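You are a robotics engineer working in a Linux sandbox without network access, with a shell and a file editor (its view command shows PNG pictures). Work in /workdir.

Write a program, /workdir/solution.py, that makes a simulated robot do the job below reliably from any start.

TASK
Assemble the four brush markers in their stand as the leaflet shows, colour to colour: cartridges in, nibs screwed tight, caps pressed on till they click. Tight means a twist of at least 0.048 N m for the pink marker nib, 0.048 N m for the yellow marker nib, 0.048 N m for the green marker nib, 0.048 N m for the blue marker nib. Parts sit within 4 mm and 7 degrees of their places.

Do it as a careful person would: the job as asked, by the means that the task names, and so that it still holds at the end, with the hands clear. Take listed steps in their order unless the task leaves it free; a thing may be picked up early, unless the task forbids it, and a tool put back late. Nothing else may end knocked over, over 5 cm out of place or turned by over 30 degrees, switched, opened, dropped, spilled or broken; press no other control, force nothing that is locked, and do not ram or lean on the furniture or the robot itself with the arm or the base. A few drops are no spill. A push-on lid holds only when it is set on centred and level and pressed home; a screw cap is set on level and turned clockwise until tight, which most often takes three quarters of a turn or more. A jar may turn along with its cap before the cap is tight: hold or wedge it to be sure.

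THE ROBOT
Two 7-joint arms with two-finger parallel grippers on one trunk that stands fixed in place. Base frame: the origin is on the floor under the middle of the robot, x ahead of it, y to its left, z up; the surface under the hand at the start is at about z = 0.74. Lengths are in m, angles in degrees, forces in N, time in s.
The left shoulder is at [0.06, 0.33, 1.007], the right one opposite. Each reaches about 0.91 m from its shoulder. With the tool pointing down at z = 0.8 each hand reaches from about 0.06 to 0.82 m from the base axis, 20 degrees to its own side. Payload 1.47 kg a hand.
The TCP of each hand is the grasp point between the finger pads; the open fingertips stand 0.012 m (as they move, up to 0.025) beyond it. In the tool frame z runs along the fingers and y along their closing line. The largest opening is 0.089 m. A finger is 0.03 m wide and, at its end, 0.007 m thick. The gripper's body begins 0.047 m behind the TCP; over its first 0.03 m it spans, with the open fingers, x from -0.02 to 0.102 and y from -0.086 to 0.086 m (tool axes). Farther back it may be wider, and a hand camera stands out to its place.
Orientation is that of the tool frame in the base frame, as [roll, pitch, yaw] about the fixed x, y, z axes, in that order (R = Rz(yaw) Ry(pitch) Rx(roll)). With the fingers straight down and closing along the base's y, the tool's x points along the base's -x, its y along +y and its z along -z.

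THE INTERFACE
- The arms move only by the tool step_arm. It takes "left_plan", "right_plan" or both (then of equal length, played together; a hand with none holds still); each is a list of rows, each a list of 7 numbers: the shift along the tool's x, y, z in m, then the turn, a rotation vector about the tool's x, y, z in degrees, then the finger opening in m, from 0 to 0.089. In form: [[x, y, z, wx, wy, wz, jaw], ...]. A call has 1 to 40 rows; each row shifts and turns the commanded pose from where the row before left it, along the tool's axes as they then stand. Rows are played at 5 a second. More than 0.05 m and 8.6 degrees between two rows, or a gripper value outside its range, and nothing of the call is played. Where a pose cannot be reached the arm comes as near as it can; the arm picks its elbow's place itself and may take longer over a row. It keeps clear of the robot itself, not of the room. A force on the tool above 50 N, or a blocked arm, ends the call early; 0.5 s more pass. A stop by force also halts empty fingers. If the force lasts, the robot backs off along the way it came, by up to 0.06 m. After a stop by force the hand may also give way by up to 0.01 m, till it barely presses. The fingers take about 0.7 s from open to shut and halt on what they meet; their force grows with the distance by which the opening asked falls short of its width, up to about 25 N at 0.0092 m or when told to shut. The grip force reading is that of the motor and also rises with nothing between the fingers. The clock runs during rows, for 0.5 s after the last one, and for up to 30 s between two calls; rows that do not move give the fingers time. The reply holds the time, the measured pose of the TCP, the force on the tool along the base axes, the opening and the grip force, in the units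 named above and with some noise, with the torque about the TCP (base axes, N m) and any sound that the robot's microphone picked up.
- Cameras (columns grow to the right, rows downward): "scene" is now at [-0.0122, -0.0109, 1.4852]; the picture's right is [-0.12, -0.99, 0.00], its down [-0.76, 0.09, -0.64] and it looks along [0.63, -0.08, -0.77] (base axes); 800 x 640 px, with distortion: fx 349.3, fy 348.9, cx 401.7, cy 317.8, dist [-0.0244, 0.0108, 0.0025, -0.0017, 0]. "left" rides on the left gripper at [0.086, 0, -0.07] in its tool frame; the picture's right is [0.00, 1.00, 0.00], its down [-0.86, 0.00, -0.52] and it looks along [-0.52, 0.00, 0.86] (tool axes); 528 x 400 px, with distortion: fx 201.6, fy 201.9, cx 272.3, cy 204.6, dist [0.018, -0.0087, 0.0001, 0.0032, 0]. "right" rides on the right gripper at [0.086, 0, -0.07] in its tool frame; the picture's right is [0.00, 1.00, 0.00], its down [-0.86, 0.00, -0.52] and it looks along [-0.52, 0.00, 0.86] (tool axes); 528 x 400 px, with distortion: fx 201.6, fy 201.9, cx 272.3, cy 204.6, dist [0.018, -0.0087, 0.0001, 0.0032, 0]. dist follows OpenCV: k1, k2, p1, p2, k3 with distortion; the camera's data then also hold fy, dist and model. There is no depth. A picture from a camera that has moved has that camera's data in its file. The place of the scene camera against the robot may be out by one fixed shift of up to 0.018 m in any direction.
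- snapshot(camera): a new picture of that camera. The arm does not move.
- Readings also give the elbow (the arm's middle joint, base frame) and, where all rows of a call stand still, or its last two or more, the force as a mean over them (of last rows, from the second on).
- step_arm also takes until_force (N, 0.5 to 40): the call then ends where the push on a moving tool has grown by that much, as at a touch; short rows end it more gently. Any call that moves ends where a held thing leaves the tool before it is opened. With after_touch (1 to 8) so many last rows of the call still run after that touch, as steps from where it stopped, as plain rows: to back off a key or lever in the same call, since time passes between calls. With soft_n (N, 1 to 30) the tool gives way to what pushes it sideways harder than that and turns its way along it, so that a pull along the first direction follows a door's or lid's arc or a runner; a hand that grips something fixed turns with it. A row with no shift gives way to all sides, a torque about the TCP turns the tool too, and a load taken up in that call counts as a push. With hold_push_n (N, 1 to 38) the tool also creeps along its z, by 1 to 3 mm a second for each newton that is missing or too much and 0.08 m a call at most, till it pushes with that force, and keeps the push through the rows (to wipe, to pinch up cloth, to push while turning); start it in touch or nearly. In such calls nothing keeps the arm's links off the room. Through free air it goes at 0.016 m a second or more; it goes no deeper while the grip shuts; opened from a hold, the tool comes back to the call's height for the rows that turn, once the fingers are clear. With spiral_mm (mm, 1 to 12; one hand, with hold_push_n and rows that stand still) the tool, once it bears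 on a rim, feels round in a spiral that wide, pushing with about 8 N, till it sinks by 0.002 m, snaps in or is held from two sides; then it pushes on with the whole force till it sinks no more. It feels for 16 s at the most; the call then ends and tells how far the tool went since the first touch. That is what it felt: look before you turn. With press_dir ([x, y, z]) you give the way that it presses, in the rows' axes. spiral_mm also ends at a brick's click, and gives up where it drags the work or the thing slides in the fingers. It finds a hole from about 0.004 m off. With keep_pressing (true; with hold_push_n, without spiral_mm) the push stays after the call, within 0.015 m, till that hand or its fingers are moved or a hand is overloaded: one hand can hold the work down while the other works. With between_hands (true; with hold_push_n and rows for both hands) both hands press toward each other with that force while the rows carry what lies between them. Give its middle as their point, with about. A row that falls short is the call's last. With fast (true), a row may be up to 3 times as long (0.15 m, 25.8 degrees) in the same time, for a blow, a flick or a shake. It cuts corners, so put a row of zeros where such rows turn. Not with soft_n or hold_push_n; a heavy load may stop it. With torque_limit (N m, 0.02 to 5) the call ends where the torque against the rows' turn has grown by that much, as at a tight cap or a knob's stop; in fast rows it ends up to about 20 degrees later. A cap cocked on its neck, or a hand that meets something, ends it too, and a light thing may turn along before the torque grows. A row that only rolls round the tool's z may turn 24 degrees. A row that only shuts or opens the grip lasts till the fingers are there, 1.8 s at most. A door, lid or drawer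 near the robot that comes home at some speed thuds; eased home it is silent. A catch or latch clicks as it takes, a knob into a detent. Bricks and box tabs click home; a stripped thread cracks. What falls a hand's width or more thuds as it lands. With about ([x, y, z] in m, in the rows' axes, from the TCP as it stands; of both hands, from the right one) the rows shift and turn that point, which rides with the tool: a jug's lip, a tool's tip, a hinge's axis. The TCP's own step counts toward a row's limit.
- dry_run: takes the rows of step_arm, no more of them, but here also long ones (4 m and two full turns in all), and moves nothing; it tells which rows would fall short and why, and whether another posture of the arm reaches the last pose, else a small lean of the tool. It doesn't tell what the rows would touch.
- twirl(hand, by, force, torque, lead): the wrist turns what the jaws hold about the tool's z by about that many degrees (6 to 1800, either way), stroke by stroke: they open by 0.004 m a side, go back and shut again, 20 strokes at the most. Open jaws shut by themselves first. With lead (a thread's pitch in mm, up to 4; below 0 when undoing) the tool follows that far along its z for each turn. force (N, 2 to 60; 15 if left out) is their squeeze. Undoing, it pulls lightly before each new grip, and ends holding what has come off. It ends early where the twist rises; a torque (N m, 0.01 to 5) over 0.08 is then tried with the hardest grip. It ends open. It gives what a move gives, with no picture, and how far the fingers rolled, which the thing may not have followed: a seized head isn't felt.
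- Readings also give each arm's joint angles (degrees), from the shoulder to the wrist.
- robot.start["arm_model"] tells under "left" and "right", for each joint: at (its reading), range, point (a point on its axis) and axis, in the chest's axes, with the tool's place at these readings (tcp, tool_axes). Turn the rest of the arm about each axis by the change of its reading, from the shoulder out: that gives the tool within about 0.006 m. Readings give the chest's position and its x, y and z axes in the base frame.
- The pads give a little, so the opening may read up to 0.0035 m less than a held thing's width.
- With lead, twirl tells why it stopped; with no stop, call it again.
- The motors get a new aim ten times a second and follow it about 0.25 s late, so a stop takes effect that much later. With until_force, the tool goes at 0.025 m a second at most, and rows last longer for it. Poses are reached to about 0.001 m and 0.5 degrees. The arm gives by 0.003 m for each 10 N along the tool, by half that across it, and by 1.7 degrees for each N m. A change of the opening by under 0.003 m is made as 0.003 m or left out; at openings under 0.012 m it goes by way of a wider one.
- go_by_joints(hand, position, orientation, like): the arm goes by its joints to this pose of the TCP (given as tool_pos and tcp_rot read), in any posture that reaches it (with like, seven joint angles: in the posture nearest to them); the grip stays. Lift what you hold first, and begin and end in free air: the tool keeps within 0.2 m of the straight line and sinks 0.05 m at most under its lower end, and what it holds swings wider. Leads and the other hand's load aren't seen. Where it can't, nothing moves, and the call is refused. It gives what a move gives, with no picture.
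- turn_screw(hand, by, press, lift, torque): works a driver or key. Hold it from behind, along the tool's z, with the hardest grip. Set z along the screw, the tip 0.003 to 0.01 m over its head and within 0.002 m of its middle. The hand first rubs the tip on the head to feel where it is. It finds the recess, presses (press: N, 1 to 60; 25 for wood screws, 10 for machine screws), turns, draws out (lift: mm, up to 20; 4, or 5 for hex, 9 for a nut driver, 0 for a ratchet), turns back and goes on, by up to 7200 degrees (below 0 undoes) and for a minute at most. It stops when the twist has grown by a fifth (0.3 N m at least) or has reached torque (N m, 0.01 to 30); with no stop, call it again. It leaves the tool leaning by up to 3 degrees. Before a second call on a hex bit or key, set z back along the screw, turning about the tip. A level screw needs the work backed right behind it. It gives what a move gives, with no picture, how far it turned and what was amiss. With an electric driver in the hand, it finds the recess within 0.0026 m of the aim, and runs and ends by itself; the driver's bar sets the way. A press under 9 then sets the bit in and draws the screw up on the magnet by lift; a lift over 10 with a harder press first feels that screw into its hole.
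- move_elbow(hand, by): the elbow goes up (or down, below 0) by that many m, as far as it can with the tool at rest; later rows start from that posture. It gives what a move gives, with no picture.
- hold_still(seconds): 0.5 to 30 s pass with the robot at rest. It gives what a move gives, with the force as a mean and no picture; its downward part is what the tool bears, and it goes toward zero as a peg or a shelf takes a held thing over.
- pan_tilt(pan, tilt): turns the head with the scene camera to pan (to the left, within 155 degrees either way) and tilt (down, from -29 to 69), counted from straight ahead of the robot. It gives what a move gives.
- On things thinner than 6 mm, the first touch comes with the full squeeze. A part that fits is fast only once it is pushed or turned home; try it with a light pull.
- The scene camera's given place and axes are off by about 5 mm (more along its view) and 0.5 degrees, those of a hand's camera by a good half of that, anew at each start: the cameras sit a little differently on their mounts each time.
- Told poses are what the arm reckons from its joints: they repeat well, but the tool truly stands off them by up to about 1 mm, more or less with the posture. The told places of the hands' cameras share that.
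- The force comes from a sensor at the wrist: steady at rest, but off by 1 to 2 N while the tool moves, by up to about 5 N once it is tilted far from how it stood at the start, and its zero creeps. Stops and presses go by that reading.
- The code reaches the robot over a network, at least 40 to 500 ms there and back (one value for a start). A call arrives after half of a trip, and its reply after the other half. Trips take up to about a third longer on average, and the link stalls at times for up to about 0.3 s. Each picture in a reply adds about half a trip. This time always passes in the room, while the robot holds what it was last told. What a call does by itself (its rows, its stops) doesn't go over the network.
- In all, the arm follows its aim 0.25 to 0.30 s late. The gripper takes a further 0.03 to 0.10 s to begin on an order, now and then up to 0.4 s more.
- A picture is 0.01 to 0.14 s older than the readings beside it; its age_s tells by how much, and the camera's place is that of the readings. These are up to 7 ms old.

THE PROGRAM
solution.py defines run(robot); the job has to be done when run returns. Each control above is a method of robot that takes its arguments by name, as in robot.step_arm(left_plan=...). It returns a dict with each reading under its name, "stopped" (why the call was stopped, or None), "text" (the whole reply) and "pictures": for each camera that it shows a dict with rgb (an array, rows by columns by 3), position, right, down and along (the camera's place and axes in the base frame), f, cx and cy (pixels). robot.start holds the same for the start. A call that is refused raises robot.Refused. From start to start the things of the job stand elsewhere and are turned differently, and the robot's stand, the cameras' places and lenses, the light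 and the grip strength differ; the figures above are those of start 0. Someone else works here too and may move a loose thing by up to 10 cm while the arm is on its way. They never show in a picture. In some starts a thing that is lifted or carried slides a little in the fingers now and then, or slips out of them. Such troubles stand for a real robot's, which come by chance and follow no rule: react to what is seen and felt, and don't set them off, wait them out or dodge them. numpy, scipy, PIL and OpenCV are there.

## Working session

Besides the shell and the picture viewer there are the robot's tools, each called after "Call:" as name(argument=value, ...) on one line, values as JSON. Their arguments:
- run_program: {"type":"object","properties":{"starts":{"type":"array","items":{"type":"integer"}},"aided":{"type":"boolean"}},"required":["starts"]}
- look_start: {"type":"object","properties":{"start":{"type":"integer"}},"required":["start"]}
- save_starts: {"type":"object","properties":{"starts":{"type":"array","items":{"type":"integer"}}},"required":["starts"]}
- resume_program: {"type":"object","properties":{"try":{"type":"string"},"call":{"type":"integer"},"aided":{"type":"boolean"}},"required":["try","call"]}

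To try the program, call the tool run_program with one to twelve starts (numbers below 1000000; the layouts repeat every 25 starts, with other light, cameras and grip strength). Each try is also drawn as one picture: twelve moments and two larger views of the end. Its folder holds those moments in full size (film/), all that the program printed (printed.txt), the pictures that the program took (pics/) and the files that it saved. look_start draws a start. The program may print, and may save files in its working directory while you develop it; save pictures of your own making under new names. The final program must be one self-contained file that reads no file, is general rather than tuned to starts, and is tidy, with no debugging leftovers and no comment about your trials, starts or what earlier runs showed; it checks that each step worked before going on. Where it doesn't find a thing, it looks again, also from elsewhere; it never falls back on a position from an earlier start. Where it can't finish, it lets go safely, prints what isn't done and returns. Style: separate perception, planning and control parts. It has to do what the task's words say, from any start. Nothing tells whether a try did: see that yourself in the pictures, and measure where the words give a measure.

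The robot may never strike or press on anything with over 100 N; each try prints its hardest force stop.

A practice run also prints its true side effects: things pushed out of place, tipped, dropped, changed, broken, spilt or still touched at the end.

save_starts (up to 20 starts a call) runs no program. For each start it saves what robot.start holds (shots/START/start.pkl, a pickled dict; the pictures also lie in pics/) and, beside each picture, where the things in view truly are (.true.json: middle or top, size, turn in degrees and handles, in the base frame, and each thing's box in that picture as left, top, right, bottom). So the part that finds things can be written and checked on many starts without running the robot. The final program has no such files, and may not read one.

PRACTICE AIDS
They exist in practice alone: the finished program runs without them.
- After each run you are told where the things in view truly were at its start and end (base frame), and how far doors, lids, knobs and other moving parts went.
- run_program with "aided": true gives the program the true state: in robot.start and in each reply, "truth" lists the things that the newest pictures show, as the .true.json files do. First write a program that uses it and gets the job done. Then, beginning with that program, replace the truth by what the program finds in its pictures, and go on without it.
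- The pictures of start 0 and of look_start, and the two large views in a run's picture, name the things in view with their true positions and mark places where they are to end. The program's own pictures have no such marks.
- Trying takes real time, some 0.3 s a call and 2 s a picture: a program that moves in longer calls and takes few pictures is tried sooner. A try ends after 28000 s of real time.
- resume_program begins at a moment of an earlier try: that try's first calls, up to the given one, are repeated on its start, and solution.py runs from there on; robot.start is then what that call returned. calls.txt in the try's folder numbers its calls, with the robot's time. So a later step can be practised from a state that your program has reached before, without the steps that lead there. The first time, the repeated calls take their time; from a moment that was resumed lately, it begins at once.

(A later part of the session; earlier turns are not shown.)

```bash
cd /workdir; sed -n 250,495p src/20_perception.py
```

```text
# limits a * red chroma + b * blue chroma > c within which a pixel counts as of that colour.
PAINTS = {
    "pink": ((0.35, -1.0, 0.65), [(1, 0, 0.22), (-0.3, 1, 0.0)]),
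    "yellow": ((0.25, 0.55, -1.1), [(0, -1, 0.47), (-1.6, -1, 0.3), (1, 0, -0.15)]),
    "green": ((-0.9, 0.9, -0.1), [(-1, 0, 0.29), (0.3, -1, 0.1)]),
    "blue": ((-0.4, -0.6, 1.0), [(0, 1, 0.18), (-1, 0, -0.06)]),
}
LYING_LEVELS = np.array([0, 10, 20, 38]) * MM
STANDING_LEVELS = np.array([0, 4, 9, 20, 38]) * MM
SOCKET_DEPTH = 16.2 * MM


def paint(view, colour):
    """For each pixel, from 0 to 1, how surely it is of the colour."""
    if colour not in view.maps:
        red, blue = view.chroma
        margin = np.minimum.reduce([a * red + b * blue - c for a, b, c in PAINTS[colour][1]])
        view.maps[colour] = np.clip(0.5 + margin / 0.12, 0, 1).astype(np.float32)
    return view.maps[colour]


def blobs(mask, least_area):
    """The pixels (column, row) of each connected patch."""
    _, labels, stats, _ = cv2.connectedComponentsWithStats(np.uint8(mask))
    return [np.argwhere(labels[y:y + h, x:x + w] == k)[:, ::-1] + (x, y)
            for k, (x, y, w, h, area) in enumerate(stats) if k and area >= least_area]


class PartBody(Body):
    """A part, with its middle as the origin and its axis as z. So much of its foot may be sunk out of sight."""

    def __init__(self, kind, colour, sunk=0.0):
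        self.kind, self.colour, self.sunk, self.mix = kind, colour, sunk, PAINTS[colour][0]
        self.pieces = [np.vstack([circle(r0, max(s0, sunk)), circle(r1, s1)]) - UP * kind.length / 2
                       for s0, s1, r0, r1 in kind.sections]

    def is_painted(self, stations):
        return self.kind.is_coloured(stations, 0.7 * MM) & (stations > self.sunk + MM if self.sunk else True)

    def shows(self, view, points, pixels, normals):
        stands_out = sample(view.fixed[self.colour], pixels + 2 * normals) == 0
        return self.is_painted(points[:, 2] + self.kind.length / 2) & stands_out

    def is_edge(self, view, pixels, normals, falls):
        inside, outside = (sample(paint(view, self.colour), pixels + k * normals) for k in (-1.3, 2.5))
        return (falls > 4) & (inside > 0.3) & (outside < 0.6)

    def agreement(self, views, middles, axes):
        """For many poses: the share of points inside that have the colour, and that of points just outside."""
        kind = self.kind
        stations = np.linspace(self.sunk + 2 * MM, kind.length - 3 * MM, 11)
        stations = stations[self.is_painted(stations)]
        radii = kind.radius_at(stations)[:, None]
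        centres = middles[:, None] + (stations - kind.length / 2)[:, None] * axes[:, None]
        sums = np.zeros((2, 2, len(middles)))
        for view in views:
            sight = unit(middles - view.origin)
            across = unit(np.cross(axes, sight) + 1e-9)
            along = np.cross(sight, across)
            end_on = np.abs(dot(axes, sight))[:, None]
            inner = [centres + k * radii * across[:, None] for k in (-0.65, 0, 0.65)]
            outer = [centres + k * (radii + 3 * MM) * across[:, None] for k in (-1, 1)]
            for end, sign in ((0, -1), (kind.length, 1)):
                face = middles + (end - kind.length / 2) * axes
                beyond = face + sign * along * (kind.radius_at(end) * end_on + 3 * MM)
                outer += [beyond[:, None]] * 3
            for row, points in enumerate((inner, outer)):
                pixels = np.rint(view.project(np.hstack(points))).astype(int)
                columns, rows = np.moveaxis(np.clip(pixels, 0, np.array(view.clear.shape[::-1]) - 1), -1, 0)
                in_picture = (pixels[..., 0] == columns) & (pixels[..., 1] == rows)
                seen = (view.clear > view.fixed[self.colour])[rows, columns] & in_picture
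                sums[row] += (paint(view, self.colour)[rows, columns] * seen).sum(axis=1), seen.sum(axis=1)
        least_seen = 1.6 * len(stations) * min(len(views), 2)
        return sums[0, 0] / np.maximum(sums[0, 1], least_seen), sums[1, 0] / np.maximum(sums[1, 1], 1)


def slices_of(part, sunk=0.0):
    """The part cut at its band, with its two end faces: the corners and the first and last station of each slice."""
    kind, pose = part.kind, make_pose(part.foot, frame(part.axis, part.axis[[1, 2, 0]] * [1, -1, 1] + 1e-3))
    cuts = np.unique(np.clip([*kind.sections[:, :2].ravel(), *kind.bands.ravel()], sunk, None))
    for low, high in zip([cuts[0], *cuts], [*cuts, cuts[-1]]):
        corners = np.vstack([circle(kind.radius_at(low + 1e-6), low), circle(kind.radius_at(high - 1e-6), high)])
        yield transform(pose, corners), low, high


def part_mask(view, part, margin):
    return hull_mask(view, [corners for corners, _, _ in slices_of(part)], margin)


@dataclass(eq=False)
class Sighting:
    part: Part
    gain: float         # the pixels that it explains, less those that it calls for in vain
    quality: float      # up to 1: the share of it that has its colour, less that of its surroundings
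    seen: float         # the share of it that is in view


def drawing(view, part, slices):
    """The part as a view would show it: the corner of a window, and in it where the part is, where it has
    its colour, and how surely that shows; seen at a grazing angle the plastic mirrors the room instead."""
    level, hulls = (view.origin - part.foot) @ part.axis, []
    for corners, low, high in sorted(slices, key=lambda piece: -abs((piece[1] + piece[2]) / 2 - level)):
        coloured = float(part.kind.is_coloured((low + high) / 2))
        facing = np.linalg.norm(np.cross(unit(view.origin - part.at(low)), part.axis)) if high > low else 1.0
        sure = coloured * np.clip((facing - 0.35) / 0.4, 0.15, 1)
        hulls.append((view.project(corners), (255, 255 * coloured, 255 * sure)))
    every = np.vstack([pixels for pixels, _ in hulls])
    corner, size = np.floor(every.min(axis=0)) - 5, np.int32(np.ptp(every, axis=0)) + 12
    canvas = np.zeros((3 * size[1], 3 * size[0], 3), np.uint8)
    for pixels, values in hulls:
        cv2.fillConvexPoly(canvas, cv2.convexHull(np.int32((pixels - corner) * 24 + 8)), values, shift=3)
    return corner, np.moveaxis(cv2.resize(canvas, tuple(size), interpolation=cv2.INTER_AREA) / 255, -1, 0)


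def compare(views, part, sunk=0.0):
    """Draw the part as each view would show it, and compare that with the pictures."""
    slices, sums = list(slices_of(part, sunk)), np.zeros(9)
    for view in views:
        corner, (covered, coloured, sure) = drawing(view, part, slices)
        window = np.float32([[1, 0, -corner[0]], [0, 1, -corner[1]]])
        images = (paint(view, part.colour), view.clear, view.fixed[part.colour], view.chroma[0])
        own, seen, fixed, red = (cv2.warpAffine(image, window, covered.shape[::-1], flags=cv2.INTER_NEAREST)
                                 for image in images)
        gap = cv2.distanceTransform(np.uint8(covered < 0.5), cv2.DIST_L2, 3)
        around = seen * (gap > 2) * (gap < 4.5)
        core = cv2.distanceTransform(np.uint8(coloured > 0.5), cv2.DIST_L2, 3) > 1.5
        lacking = sure * seen * (1 - own) * (1 - fixed)
        copper_ring = (part.kind is CAP) * (covered - coloured) * seen * (1 - own) * np.clip((red - 0.05) / 0.1, 0, 1)
        sums += [x.sum() for x in (coloured, coloured * seen, sure * seen, coloured * seen * own, copper_ring,
                                   lacking, lacking * core, around, around * own)]
    area, shown, due, agreed, copper_ring, lacking, lacking_inside, around, spilt = sums
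    quality = agreed / max(agreed + 1.5 * lacking_inside, 0.45 * due, 1) - spilt / max(around, 1)
    return Sighting(part, agreed + copper_ring - lacking, quality, shown / max(area, 1))


def measure_part(views, guess, spread, sunk=0.0, reaches=(5, 3, 2, 2)):
    """Refine a part's pose. The spread's z is along the part and, for one that lies, its x is upward."""
    axes = frame(guess.axis, UP + np.array([1e-3, 0, 0]))
    fit = fit_outline(views, PartBody(guess.kind, guess.colour, sunk), make_pose(guess.middle, axes), spread, reaches)
    middle, axis = fit.pose[:3, 3], fit.pose[:3, 2]
    return compare(views, replace(guess, foot=middle - axis * guess.kind.length / 2, axis=axis), sunk)


def sunk_length(part):
    """How much of a part's foot may be hidden in a socket."""
    socketed = part.kind in (BARREL, CARTRIDGE) and part.axis[2] > 0.9 and part.foot[2] < SOCKET_BOARD_TOP - 5 * MM
    return SOCKET_DEPTH if socketed else 0.0


def guesses(views, view, pixels, kind, colour):
    """The poses, lying or standing, that best explain a patch of pixels in a view."""
    pixels = pixels[np.linspace(0, len(pixels) - 1, min(len(pixels), 70)).astype(int)].astype(float)

    def best_poses(directions, heights, count):
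        middles = np.vstack([view.on_plane(pixels, TABLE_Z + height) for height in heights])
        middles, axes = np.repeat(middles, len(directions), axis=0), np.tile(directions, (len(middles), 1))
        feet = middles - axes * kind.length / 2
        body = PartBody(kind, colour, sunk_length(Part(kind, colour, feet[0], axes[0])))
        inside, outside = body.agreement(views, middles, axes)
        score = inside - 0.7 * outside
        for _ in range(count):
            best = np.argmax(score)
            if score[best] > 0.4:
                yield Part(kind, colour, feet[best], axes[best])
            score[(axes @ axes[best] > 0.7) & (np.linalg.norm(middles - middles[best], axis=1) < 20 * MM)] = 0

    yield from best_poses(heading(np.arange(0, 360, 15)), LYING_LEVELS + kind.radius, 2)
    for axis in (UP,) if kind is CARTRIDGE else (UP, -UP):
        standing = [part for level in STANDING_LEVELS for part in best_poses(axis[None], [level + kind.length / 2], 1)]
        yield from sorted(standing, key=lambda part: -compare(views, part, sunk_length(part)).gain)[:2]


def overlap(a, b):
    """Whether two parts would have to share the same space."""
    points = a.at(np.linspace(0.15, 0.85, 7) * a.kind.length)
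    return min(solid.distance(points).min() for solid in b.solids()) < 0


def settle_guess(views, guess):
    """The best sighting near a guess. A cap is also tried end for end, and shifted by the width of its ring."""
    def measured(part, reaches):
        spread = [6, 6, 6, 12, 2, 1] if part.is_lying else [6, 6, 6, 0.3, 0.3, 1]
        return measure_part(views, part, spread, sunk_length(part), reaches)

    first = measured(guess, (6, 4, 3, 2))
    if guess.kind is not CAP or first.quality < 0.6:
        return first
    part = first.part
    sight = unit(part.middle - np.mean([view.origin for view in views], axis=0))
    variants = [way.moved(sight * depth + part.axis * shift) for way in (part, part.reversed())
                for shift in np.arange(-6, 7, 2) * MM for depth in np.arange(-10, 11, 5) * MM]
    best = max(variants, key=lambda variant: compare(views, variant).gain)
    return max(first, measured(best, (2, 1.5, 1.5)), key=lambda sighting: sighting.gain)


def unexplained(view, colour, parts, least=0.5, margin=5):
    """The pixels of a colour that none of the parts accounts for."""
    mask = (paint(view, colour) > least) & (view.clear > 0)
    for part in parts:
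        if part.colour == colour:
            mask &= ~part_mask(view, part, margin)
    return mask


def is_grounded(part, world):
    """Whether a part is neither deep in the ground nor high above it."""
    points = part.at(np.linspace(sunk_length(part), part.kind.length, 5))
    return -6 * MM < min(box.distance(points).min() for box in world.ground()) < 35 * MM


def is_on_stand(part, world):
    return part.lowest > STAND_TOP - 5 * MM and world.level_at(part.middle) > STAND_TOP - MM


def find_parts(views, colour, world, is_of_interest):
    """The loose parts of a colour that two or more views show, one of each kind at most."""
    sightings = []
    for view in views:
        patches = unexplained(view, colour, [s.part for s in sightings if s.quality > 0.9], margin=2)
        for pixels in blobs(cv2.morphologyEx(np.uint8(patches), cv2.MORPH_CLOSE, np.ones((5, 5), np.uint8)), 50):
            if is_of_interest(view.on_plane(pixels.mean(axis=0), TABLE_Z + 20 * MM)[0]):
                sightings += [settle_guess(views, guess) for kind in world.loose_kinds(colour)
                              for guess in guesses(views, view, pixels, kind, colour)]
    chosen = []
    for sighting in sorted(sightings, key=lambda s: -s.gain):
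        part = sighting.part
        clashes = any(o.part.kind is part.kind or overlap(o.part, part) or overlap(part, o.part) for o in chosen)
        least_quality = 0.62 if is_on_stand(part, world) else 0.78     # the wood tints what stands on it
        if sighting.quality > least_quality and sighting.seen > 0.8 and is_grounded(part, world) and not clashes:
            chosen.append(sighting)
    return chosen


# --- The table from the head's camera ----------------------------------------

SURFACE_REDNESS = {"table": (-0.24, -0.075), "pale": (-0.075, 0.08), "wood": (0.05, 0.4)}
CELL = 4 * MM
WORK_AREA = np.array([[0.2, -0.8], [1.1, 0.8]])


def surface(view, name):
    """For each pixel, from 0 to 1, how surely it shows that surface."""
    if name not in view.maps:
        low, high = SURFACE_REDNESS[name]
        view.maps[name] = np.clip(0.5 + np.minimum(view.redness - low, high - view.redness) / 0.05, 0, 1)
    return view.maps[name]
```

```bash
cd /workdir; cat src/50_job.py
```

```text
# =============================================================================
# The job
# =============================================================================

TRIES = 6                   # for each step of each marker
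SNUG = 0.06                 # N m: a little over what the task asks
TIGHT = 0.14                # N m: the nib is at the end of its thread, which bears much more
THREAD_PITCH = 2 * MM
THREAD_TURN = 1070          # from a nib that is set on to one that is tight


class Job:
    def __init__(self, robot):
        self.rig = Rig(robot)
        self.arms = [Arm(self.rig, hand) for hand in HANDS]
        self.world = World()
        self.scene_shift = np.zeros(3)      # what the head's camera is out by
        self.failed_picks = []
        self.turned = dict.fromkeys(COLOURS, 0.0)   # how far each nib has been screwed on
        self.clicked = set()                        # the colours of the caps that were heard to go home

    # --- Getting about

    def other(self, arm):
        return self.arms[1 - self.arms.index(arm)]

    def planner(self, arm):
        other = self.other(arm)
        return Planner(arm.chain, arm.posture, self.world, other.chain.solids(other.posture, other.width),
                       self.failed_picks, arm.refused)

    def travel(self, arm, reach):
        """Go to the posture above a reach. Where the robot strays from the route, the rest is planned anew."""
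        if reach is None:
            raise Setback(f"the {arm.hand} arm cannot get there")
        arm.refused.append(reach.above)
        for _ in range(12):
            route = self.planner(arm).route(reach.above, arm.width, arm.load)
            if route is None:
                break
            if arm.go_along(route):
                arm.refused.pop()
                return
        raise Setback(f"no free way for the {arm.hand} arm")

    def park(self, arm):
        if not arm.parked:
            self.travel(arm, self.planner(arm).park(np.sign(arm.chain.shoulder[1])))
            arm.parked = True

    def arms_for(self, place):
        """The arms, first the one nearer to a place, each with the other one out of its way."""
        for arm in sorted(self.arms, key=lambda arm: np.linalg.norm(place - arm.chain.shoulder) + 0.05 * arm.parked):
            self.park(self.other(arm))
            yield arm

    # --- Looking

    def take_pictures(self, arm, reach):
        if arm.jaw < JAW_OPEN:
            arm.set_jaw(JAW_OPEN)
        self.travel(arm, reach)
        first = arm.picture()
        arm.move_to(shifted(reach.pose, reach.pose[:3, 1] * BASELINE))
        return [first, arm.picture()]

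    def look(self, place, distance, slant, azimuth=None, side=0):
        """Two views of a place by whichever empty hand gets there, from its shoulder's side unless told otherwise."""
        for arm in self.arms_for(place):
            facing = azimuth_of(place - arm.chain.shoulder) if azimuth is None else azimuth
            reach = not arm.load and self.planner(arm).look(place, distance, slant, facing + side)
            if reach:
                return [arm.view(*picture) for picture in self.take_pictures(arm, reach)]
        raise Setback("no hand can look there")

    def calibrate(self, arm):
        """Find how a hand's camera sits and what the light is like, while it looks at the stand."""
        self.park(self.other(arm))
        place = self.world.stand.pose[:3, 3]
        for slant in (5, 20, 35):
            reach = self.planner(arm).look(place, 0.2, slant, azimuth_of(place - arm.chain.shoulder))
            pictures = self.take_pictures(arm, reach)
            arm.gains = white_balance(pictures[0][0])
            arm.mount = find_camera_mount([picture for picture, _ in pictures], arm.width)
            if arm.mount is not None:
                stand = measure_stand([arm.view(*picture) for picture in pictures], self.world.stand)
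                if stand:
                    return stand
        arm.mount = None
        raise Setback(f"the {arm.hand} hand's camera does not show the fingers and the stand")

    def scene_view(self, picture):
        return View(picture, shifted(camera_pose(picture), self.scene_shift), white_balance(picture))

    def survey(self):
        """Take in the whole table with the head's camera, with both arms out of the way."""
        for arm in self.arms:
            self.park(arm)
        for pan, tilt in ((0, 50), (-20, 42), (20, 58)):
            self.rig.call("pan_tilt", pan=pan, tilt=tilt)
            picture = self.rig.picture("scene")
            if note_scene(self.scene_view(picture), self.world):
                break
        else:
            raise Setback("the stand is not in sight")
        new_arms = [arm for arm in self.arms[::-1] if arm.mount is None]
        if new_arms:
            seen = self.world.stand
            for arm in new_arms:
                self.world.stand = measured = self.calibrate(arm)
            self.scene_shift += (measured.pose - seen.pose)[:3, 3] * [1, 1, 0]
            note_scene(self.scene_view(picture), self.world)
            self.world.stand = measured

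    def inspect(self):
        """Look at the stand from the front, and correct what is known of it and of its markers."""
        world, unseen = self.world, list(COLOURS)
        for side in (0, 25, -25):
            views = self.look(world.stand.pose[:3, 3] + UP * 0.055, 0.2, 50, azimuth_of(world.stand.pose[:3, 1]), side)
            world.stand = measure_stand(views, world.stand) or world.stand
            counts = {colour: steps_seen(views, world, colour) for colour in unseen}
            unseen = [colour for colour in unseen if counts[colour] is None]
            for colour, seen in counts.items():
                done = world.progress[colour]
                if seen is not None and seen > done and STEPS[seen - 1] is TIGHTEN:
                    seen -= 1       # tightness has to be felt
                if seen not in (None, min(done, STEPS.index(PRESS_CAP))):
                    print(f"The {colour} marker looks {seen} steps done, not {done}.")
                    world.progress[colour] = seen
            note_strays(views, world)
            if not unseen:
                return
        print(f"Not made out in the stand: {', '.join(unseen)}.")

    def look_for(self, kind, colour, place, standing, side):
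        """The part, seen from close by and from a good side, if it is near the place."""
        for _ in range(3):
            target = place * [1, 1, 0] + UP * (self.world.level_at(place) + (40 * MM if standing else 10 * MM))
            views = self.look(target, *((0.21, 38) if standing else (0.18, 5)), side=side)
            found = note_parts(views, place, self.world)
            part = next((part for part in found if part.kind is kind and part.colour == colour), None)
            if part is None or (np.linalg.norm((part.middle - place)[:2]) < 40 * MM and (standing or part.is_lying)):
                break
            place, standing = part.middle, not part.is_lying
        return part

    def look_round(self):
        """Wide looks from above at the stand and the boards, which also show what the stand hides from the head."""
        world = self.world
        for thing in (world.stand, *world.boards):
            with contextlib.suppress(Setback):
                for view in self.look(thing.pose[:3, 3] + [0.04, 0, 0], 0.27, 0):
                    world.spots += find_spots(view, world)

    def locate(self, kind, colour):
        """Look for a part where it is likely to be; then look round, and again from other sides."""
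        for side in (0, 50, -50):
            visited = []
            while places := [(place, standing) for place, standing in likely_places(self.world, kind, colour)
                             if all(np.linalg.norm((place - other)[:2]) > 40 * MM for other in visited)]:
                visited.append(places[0][0])
                part = self.look_for(kind, colour, *places[0], side)
                if part:
                    return part
            if side == 0:
                self.look_round()
        raise Setback(f"the {colour} {kind.name} was not found")

    # --- Handling parts

    def come_round(self, arm, reach, part, sunk):
        """Bring the open fingers round a part, after a last look at it from just above."""
        arm.set_jaw(reach.jaw)
        self.travel(arm, reach)
        top = part.at(np.array([0, part.kind.length]))[:, 2].max() + part.kind.radius * part.is_lying
        hover = shifted(reach.pose, UP * min(reach.rise, top + 30 * MM - reach.pose[2, 3]))
        if arm.sink(hover):
            raise Setback(f"the fingers met something above the {part}")
        seen = measure_again(arm.view(*arm.picture()), part, sunk)
        if seen is None:
            raise Setback(f"the {part} is no longer where it was")
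        pose = holding(reach.load, seen, reach.pose[:3, :3] @ crosswise(reach.load))
        if arm.sink(pose, stops=[hover[2, 3] - pose[2, 3] - 6 * MM, 8 * MM]):
            if arm.pose[2, 3] - pose[2, 3] > 2 * MM:
                raise Setback(f"the fingers met something beside the {part}")
            arm.rise_to(arm.pose[2, 3] + MM)
        return seen

    def pick(self, arm, reach, part):
        self.failed_picks.append(reach.pose)
        part = self.come_round(arm, reach, part, sunk_length(part))
        arm.grip(reach.load.width)
        arm.load = between_pads(replace(part, handle=reach.load.handle), arm.pose)
        del self.world.loose[part.kind, part.colour]
        arm.rise_to(arm.pose[2, 3] + 20 * MM, speed=0.04)
        arm.rise_to(reach.pose[2, 3] + reach.rise)
        self.failed_picks.pop()

    def lay_down(self, arm):
        reach = self.planner(arm).laying(arm.load)
        self.travel(arm, reach)
        arm.sink(shifted(reach.pose, -3 * MM * UP), stops=[20 * MM])
        part = arm.load.placed(arm.pose)
        arm.let_go()
        self.world.note(replace(part, handle=0))
        arm.rise_to(reach.pose[2, 3] + reach.rise)

    def make_handy(self, part):
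        """Lay a part that can't be taken to its place, or else one that is in its way, somewhere better."""
        points = part.at(np.linspace(0, part.kind.length, 7))[None]
        gaps = {other: clearance(other.solids(), points)[0] for other in self.world.loose.values() if other is not part}
        for moved in [part] + [other for other in sorted(gaps, key=gaps.get) if gaps[other] < 30 * MM]:
            for arm in self.arms_for(moved.middle):
                reach = self.planner(arm).clearing(moved)
                if reach:
                    self.pick(arm, reach, moved)
                    return self.lay_down(arm)
        raise Setback(f"there is no way to take the {part}")

    def fetch(self, step, colour):
        """Take the part for a step so that it can be put in its place; gives the arm that has it."""
        for _ in range(4):
            part = self.locate(step.kind, colour)
            for arm in self.arms_for(part.middle):
                reach = self.planner(arm).fetching(part, step)
                if reach:
                    self.pick(arm, reach, part)
                    return arm
            self.make_handy(part)
        raise Setback(f"there is no way to bring the {colour} {step.kind.name} to its place")

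    # --- The steps

    def take_aim(self, arm, step):
        """Carry the load over its place and look at that from both sides; gives the reach and the point to aim at."""
        self.park(self.other(arm))
        reach = self.planner(arm).placing(arm.load, step)
        self.travel(arm, reach)
        above, pictures = shifted(reach.pose, UP * reach.rise), []
        for pose in lookouts(above):
            arm.move_to(pose)
            pictures.append(arm.picture())
        arm.check_load(pictures)
        aim = measure_aim([arm.view(*picture) for picture in pictures], self.world, step, arm.load.colour)
        if aim is None:
            raise Setback(f"the place for the {arm.load} is not as expected")
        return reach, aim

    def put_in(self, arm, step):
        """Lower the load into its place; where it stops on a rim, feel round for the opening."""
        reach, aim = self.take_aim(arm, step)
        clicks = self.rig.clicks

        def pose_at(height, offset=0.0):
            foot = aim * [1, 1, 0] + UP * (HOLE_FLOOR + height) + offset
            return holding(arm.load, replace(arm.load, foot=foot, axis=UP), reach.pose[:3, 1])

        def foot_height():
            return arm.load.placed(arm.pose).foot[2] - HOLE_FLOOR

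        arm.move_to(pose_at(step.end + reach.rise))
        arm.sink(pose_at(step.mouth + 8 * MM))
        deepest = step.end - (0.0 if step is SET_CARTRIDGE else 9 * MM)
        stops = sorted({step.mouth + 2 * MM, step.narrows + 5 * MM, step.narrows + 2 * MM}, reverse=True)
        for offset in search_offsets(reach.pose, step.play):
            touched = arm.sink(pose_at(deepest, offset), [height - deepest for height in stops], force=4.0)
            if step is SET_CAP and self.rig.clicks > clicks:
                return reach
            if not touched and step is not SET_CARTRIDGE:
                raise Setback(f"the {arm.load} meets nothing at its place")
            if foot_height() < step.inside:
                return reach
            stops = [foot_height() + 2.5 * MM, foot_height() + 1.5 * MM]
            arm.move_to(pose_at(stops[0], offset))
        raise Setback(f"the {arm.load} does not go in")

    def add_part(self, step, colour):
        arm = self.fetch(step, colour)
        clicks = self.rig.clicks
        try:
            reach = self.put_in(arm, step)
        except Setback as setback:
            if not arm.load or isinstance(setback, Slide):
                raise
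            print(f"Looking again, as {setback}.")
            arm.rise_clear()
            self.survey()
            self.inspect()
            reach = self.put_in(arm, step)
        arm.load = None
        if step is SET_NIB:
            self.turned[colour] = 0.0
        elif step is SET_CAP:
            self.press(arm, colour, clicks, (10, 14))
        arm.let_go()
        arm.rise_to(reach.pose[2, 3] + reach.rise)

    def press(self, arm, colour, clicks, forces):
        """Press a cap down, harder each time, until there are more clicks than there were."""
        self.clicked.discard(colour)
        for force in forces:
            arm.move_to(shifted(arm.pose, -12 * MM * UP), speed=0.005, until_force=force)
            if self.rig.clicks > clicks:
                self.clicked.add(colour)
                break

    def press_home(self, colour):
        """Press a cap that has not clicked yet from above, with the shut fingertips."""
        marker = self.world.marker(colour)
        for arm in () if colour in self.clicked else self.arms_for(marker.foot):
            reach = self.planner(arm).pressing(marker)
            if reach:
                arm.set_jaw(reach.jaw)
                self.travel(arm, reach)
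                clicks = self.rig.clicks
                if arm.sink(shifted(reach.pose, -6 * MM * UP), stops=[18 * MM]):
                    self.press(arm, colour, clicks, (12, 22, 32))
                arm.rise_to(reach.pose[2, 3] + reach.rise)
                break
        if colour not in self.clicked:
            raise Setback(f"the {colour} cap does not click")

    def tighten(self, colour):
        """One hand holds the barrel while the other screws the nib on, stroke by stroke."""
        marker = self.world.marker(colour)
        nib = Part(NIB, colour, marker.at(SET_NIB.end), UP)
        turner = min(self.arms, key=lambda arm: np.linalg.norm(nib.foot - arm.chain.shoulder))
        holder = self.other(turner)
        self.park(turner)
        hold = self.planner(holder).steadying(marker)
        if hold is None:
            raise Setback(f"there is no way to hold the {marker}")
        self.come_round(holder, hold, marker, HOLE_DEPTH)
        holder.grip(marker.width)
        reach = self.planner(turner).screwing(nib)
        if reach is None:
            raise Setback(f"there is no way to turn the {nib}")
        self.screw(turner, reach, nib)
        turner.rise_to(reach.pose[2, 3] + reach.rise)
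        holder.let_go()
        self.park(turner)
        holder.rise_to(hold.pose[2, 3] + hold.rise)

    def screw(self, arm, reach, nib):
        def arc(first, last, per_row):
            """Poses round the nib that follow it down as far as it has been screwed."""
            angles = np.linspace(first, last, int(np.ceil(abs(last - first) / per_row)) + 1)[1:]
            sunk = min(self.turned[nib.colour], THREAD_TURN) / 360 * THREAD_PITCH
            return np.array([shifted(turned_about(pose, nib.foot, angle), -UP * sunk) for angle in angles])

        def angle_now():
            return (azimuth_of(arm.pose[:3, 1]) - azimuth_of(pose[:3, 1]) + 180) % 360 - 180

        stroke, pictures = reach.stroke, []
        pose = shifted(reach.pose, UP * reach.rise)
        arm.set_jaw(reach.jaw)
        self.travel(arm, reach)
        for first, last in ((0, -stroke), (-stroke, stroke)):
            arm.follow(arc(first, last, 20), fast=True)
            pictures.append(arm.picture())
        nib = measure_nib([arm.view(*picture) for picture in pictures], nib)
        if nib is None:
            raise Setback("the nib is not on its barrel")
        pose = holding(reach.load, nib, pose[:3, 1])
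        if arm.sink(arc(0, stroke, stroke)[-1], stops=[30 * MM, 8 * MM]):
            raise Setback(f"the fingers met something beside the {nib}")
        for _ in range(int(1.8 * THREAD_TURN / (2 * stroke)) + 1):
            slack = arm.twist(nib.foot)
            arm.set_jaw(0.0)
            if abs(arm.width - nib.width) > 3 * MM:
                raise Setback(f"the fingers do not hold the {nib}")
            poses = arc(stroke, -stroke, 8 if self.turned[nib.colour] + 2 * stroke < 0.9 * THREAD_TURN else 5)
            lead = np.linspace(0, 2 * stroke / 360 * THREAD_PITCH, len(poses))
            tight = (arm.follow(shifted(poses, -np.outer(lead, UP)), chained=True, torque_limit=SNUG)
                     and self.turn_home(arm, nib, slack, room=angle_now() + stroke))
            self.turned[nib.colour] += stroke - angle_now()
            twist = arm.twist(nib.foot)
            arm.set_jaw(reach.jaw)
            if tight and twist - arm.twist(nib.foot) > SNUG:
                return
            arm.follow(arc(angle_now(), stroke + 0.1, 20), chained=True, fast=True)
        raise Setback(f"the {nib} does not get tight")

    @staticmethod
    def turn_home(arm, nib, slack, room):
        """Turn on in small steps, within so many degrees, while the nib drags; tells whether it came to its end."""
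        twists = []
        for _ in range(int(room / 2)):
            arm.follow([turned_about(arm.pose, nib.foot, -2)])
            twists.append(arm.twist(nib.foot) - slack)
            if twists[-1] > TIGHT or (len(twists) >= 14 and min(twists[-12:]) > SNUG):
                return True
            if len(twists) >= 4 and max(twists[-2:]) < SNUG / 2:
                break
        return False

    # --- The whole

    def withdraw(self, extra_height=0.0):
        """Get both hands up and empty: a part that one of them carries is laid down."""
        for arm in sorted(self.arms, key=lambda arm: -arm.pose[2, 3]):
            if arm.jaw == 0 and not arm.load:
                arm.let_go()
            arm.rise_clear(extra_height)
            if not arm.load:
                self.park(arm)
        for arm in self.arms:
            if arm.load:
                self.lay_down(arm)

    def next_task(self, failures):
        """The earliest step that is still to do, or None. After two failures the other markers come first."""
        tasks = [(STEPS[done], colour) for colour, done in self.world.progress.items() if done < len(STEPS)]
        tasks = [task for task in tasks if failures[task] < TRIES]
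        return min(tasks, key=lambda task: (STEPS.index(task[0]), failures[task] // 2), default=None)

    def work(self, step, colour):
        if step is TIGHTEN:
            self.tighten(colour)
        elif step is PRESS_CAP:
            self.press_home(colour)
        else:
            self.add_part(step, colour)

    def do(self):
        failures, unsure, mishaps = collections.Counter(), True, 0
        while mishaps < TRIES and (task := self.next_task(failures)):
            step, colour = task
            try:
                if unsure:
                    mishaps += 1
                    self.withdraw(0.02 * (mishaps - 1))
                    self.survey()
                    if any(failures.values()):
                        self.inspect()
                    unsure, mishaps = False, 0
                    continue
                failures[task] += 1
                self.work(step, colour)
                self.world.progress[colour] += 1
                following = self.next_task(failures)
                if not following or following[0] is not step:
                    self.inspect()
            except Setback as setback:
                print(f"Setback at '{step.name}', {colour}: {setback}.")
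                unsure = True

    def clear_away(self, arm):
        """Park an arm. A load that could not be laid on a free patch is set down right under the hand."""
        if arm.load:
            arm.sink(shifted(arm.pose, UP * (TABLE_Z - arm.load.placed(arm.pose).lowest)))
            arm.let_go()
            arm.rise_clear()
        self.park(arm)

    def wind_up(self):
        """Leave the hands empty and clear, and tell what is not done."""
        for move in (self.withdraw, *(functools.partial(self.clear_away, arm) for arm in self.arms)):
            try:
                move()
            except Setback as setback:
                print(f"While clearing the hands: {setback}.")
        left = [f"{colour}: {step.name}" for colour, done in self.world.progress.items() for step in STEPS[done:]]
        print("Not done: " + "; ".join(left) if left else "All four markers are assembled.")


def run(robot):
    job = Job(robot)
    try:
        job.do()
    finally:
        job.wind_up()
```

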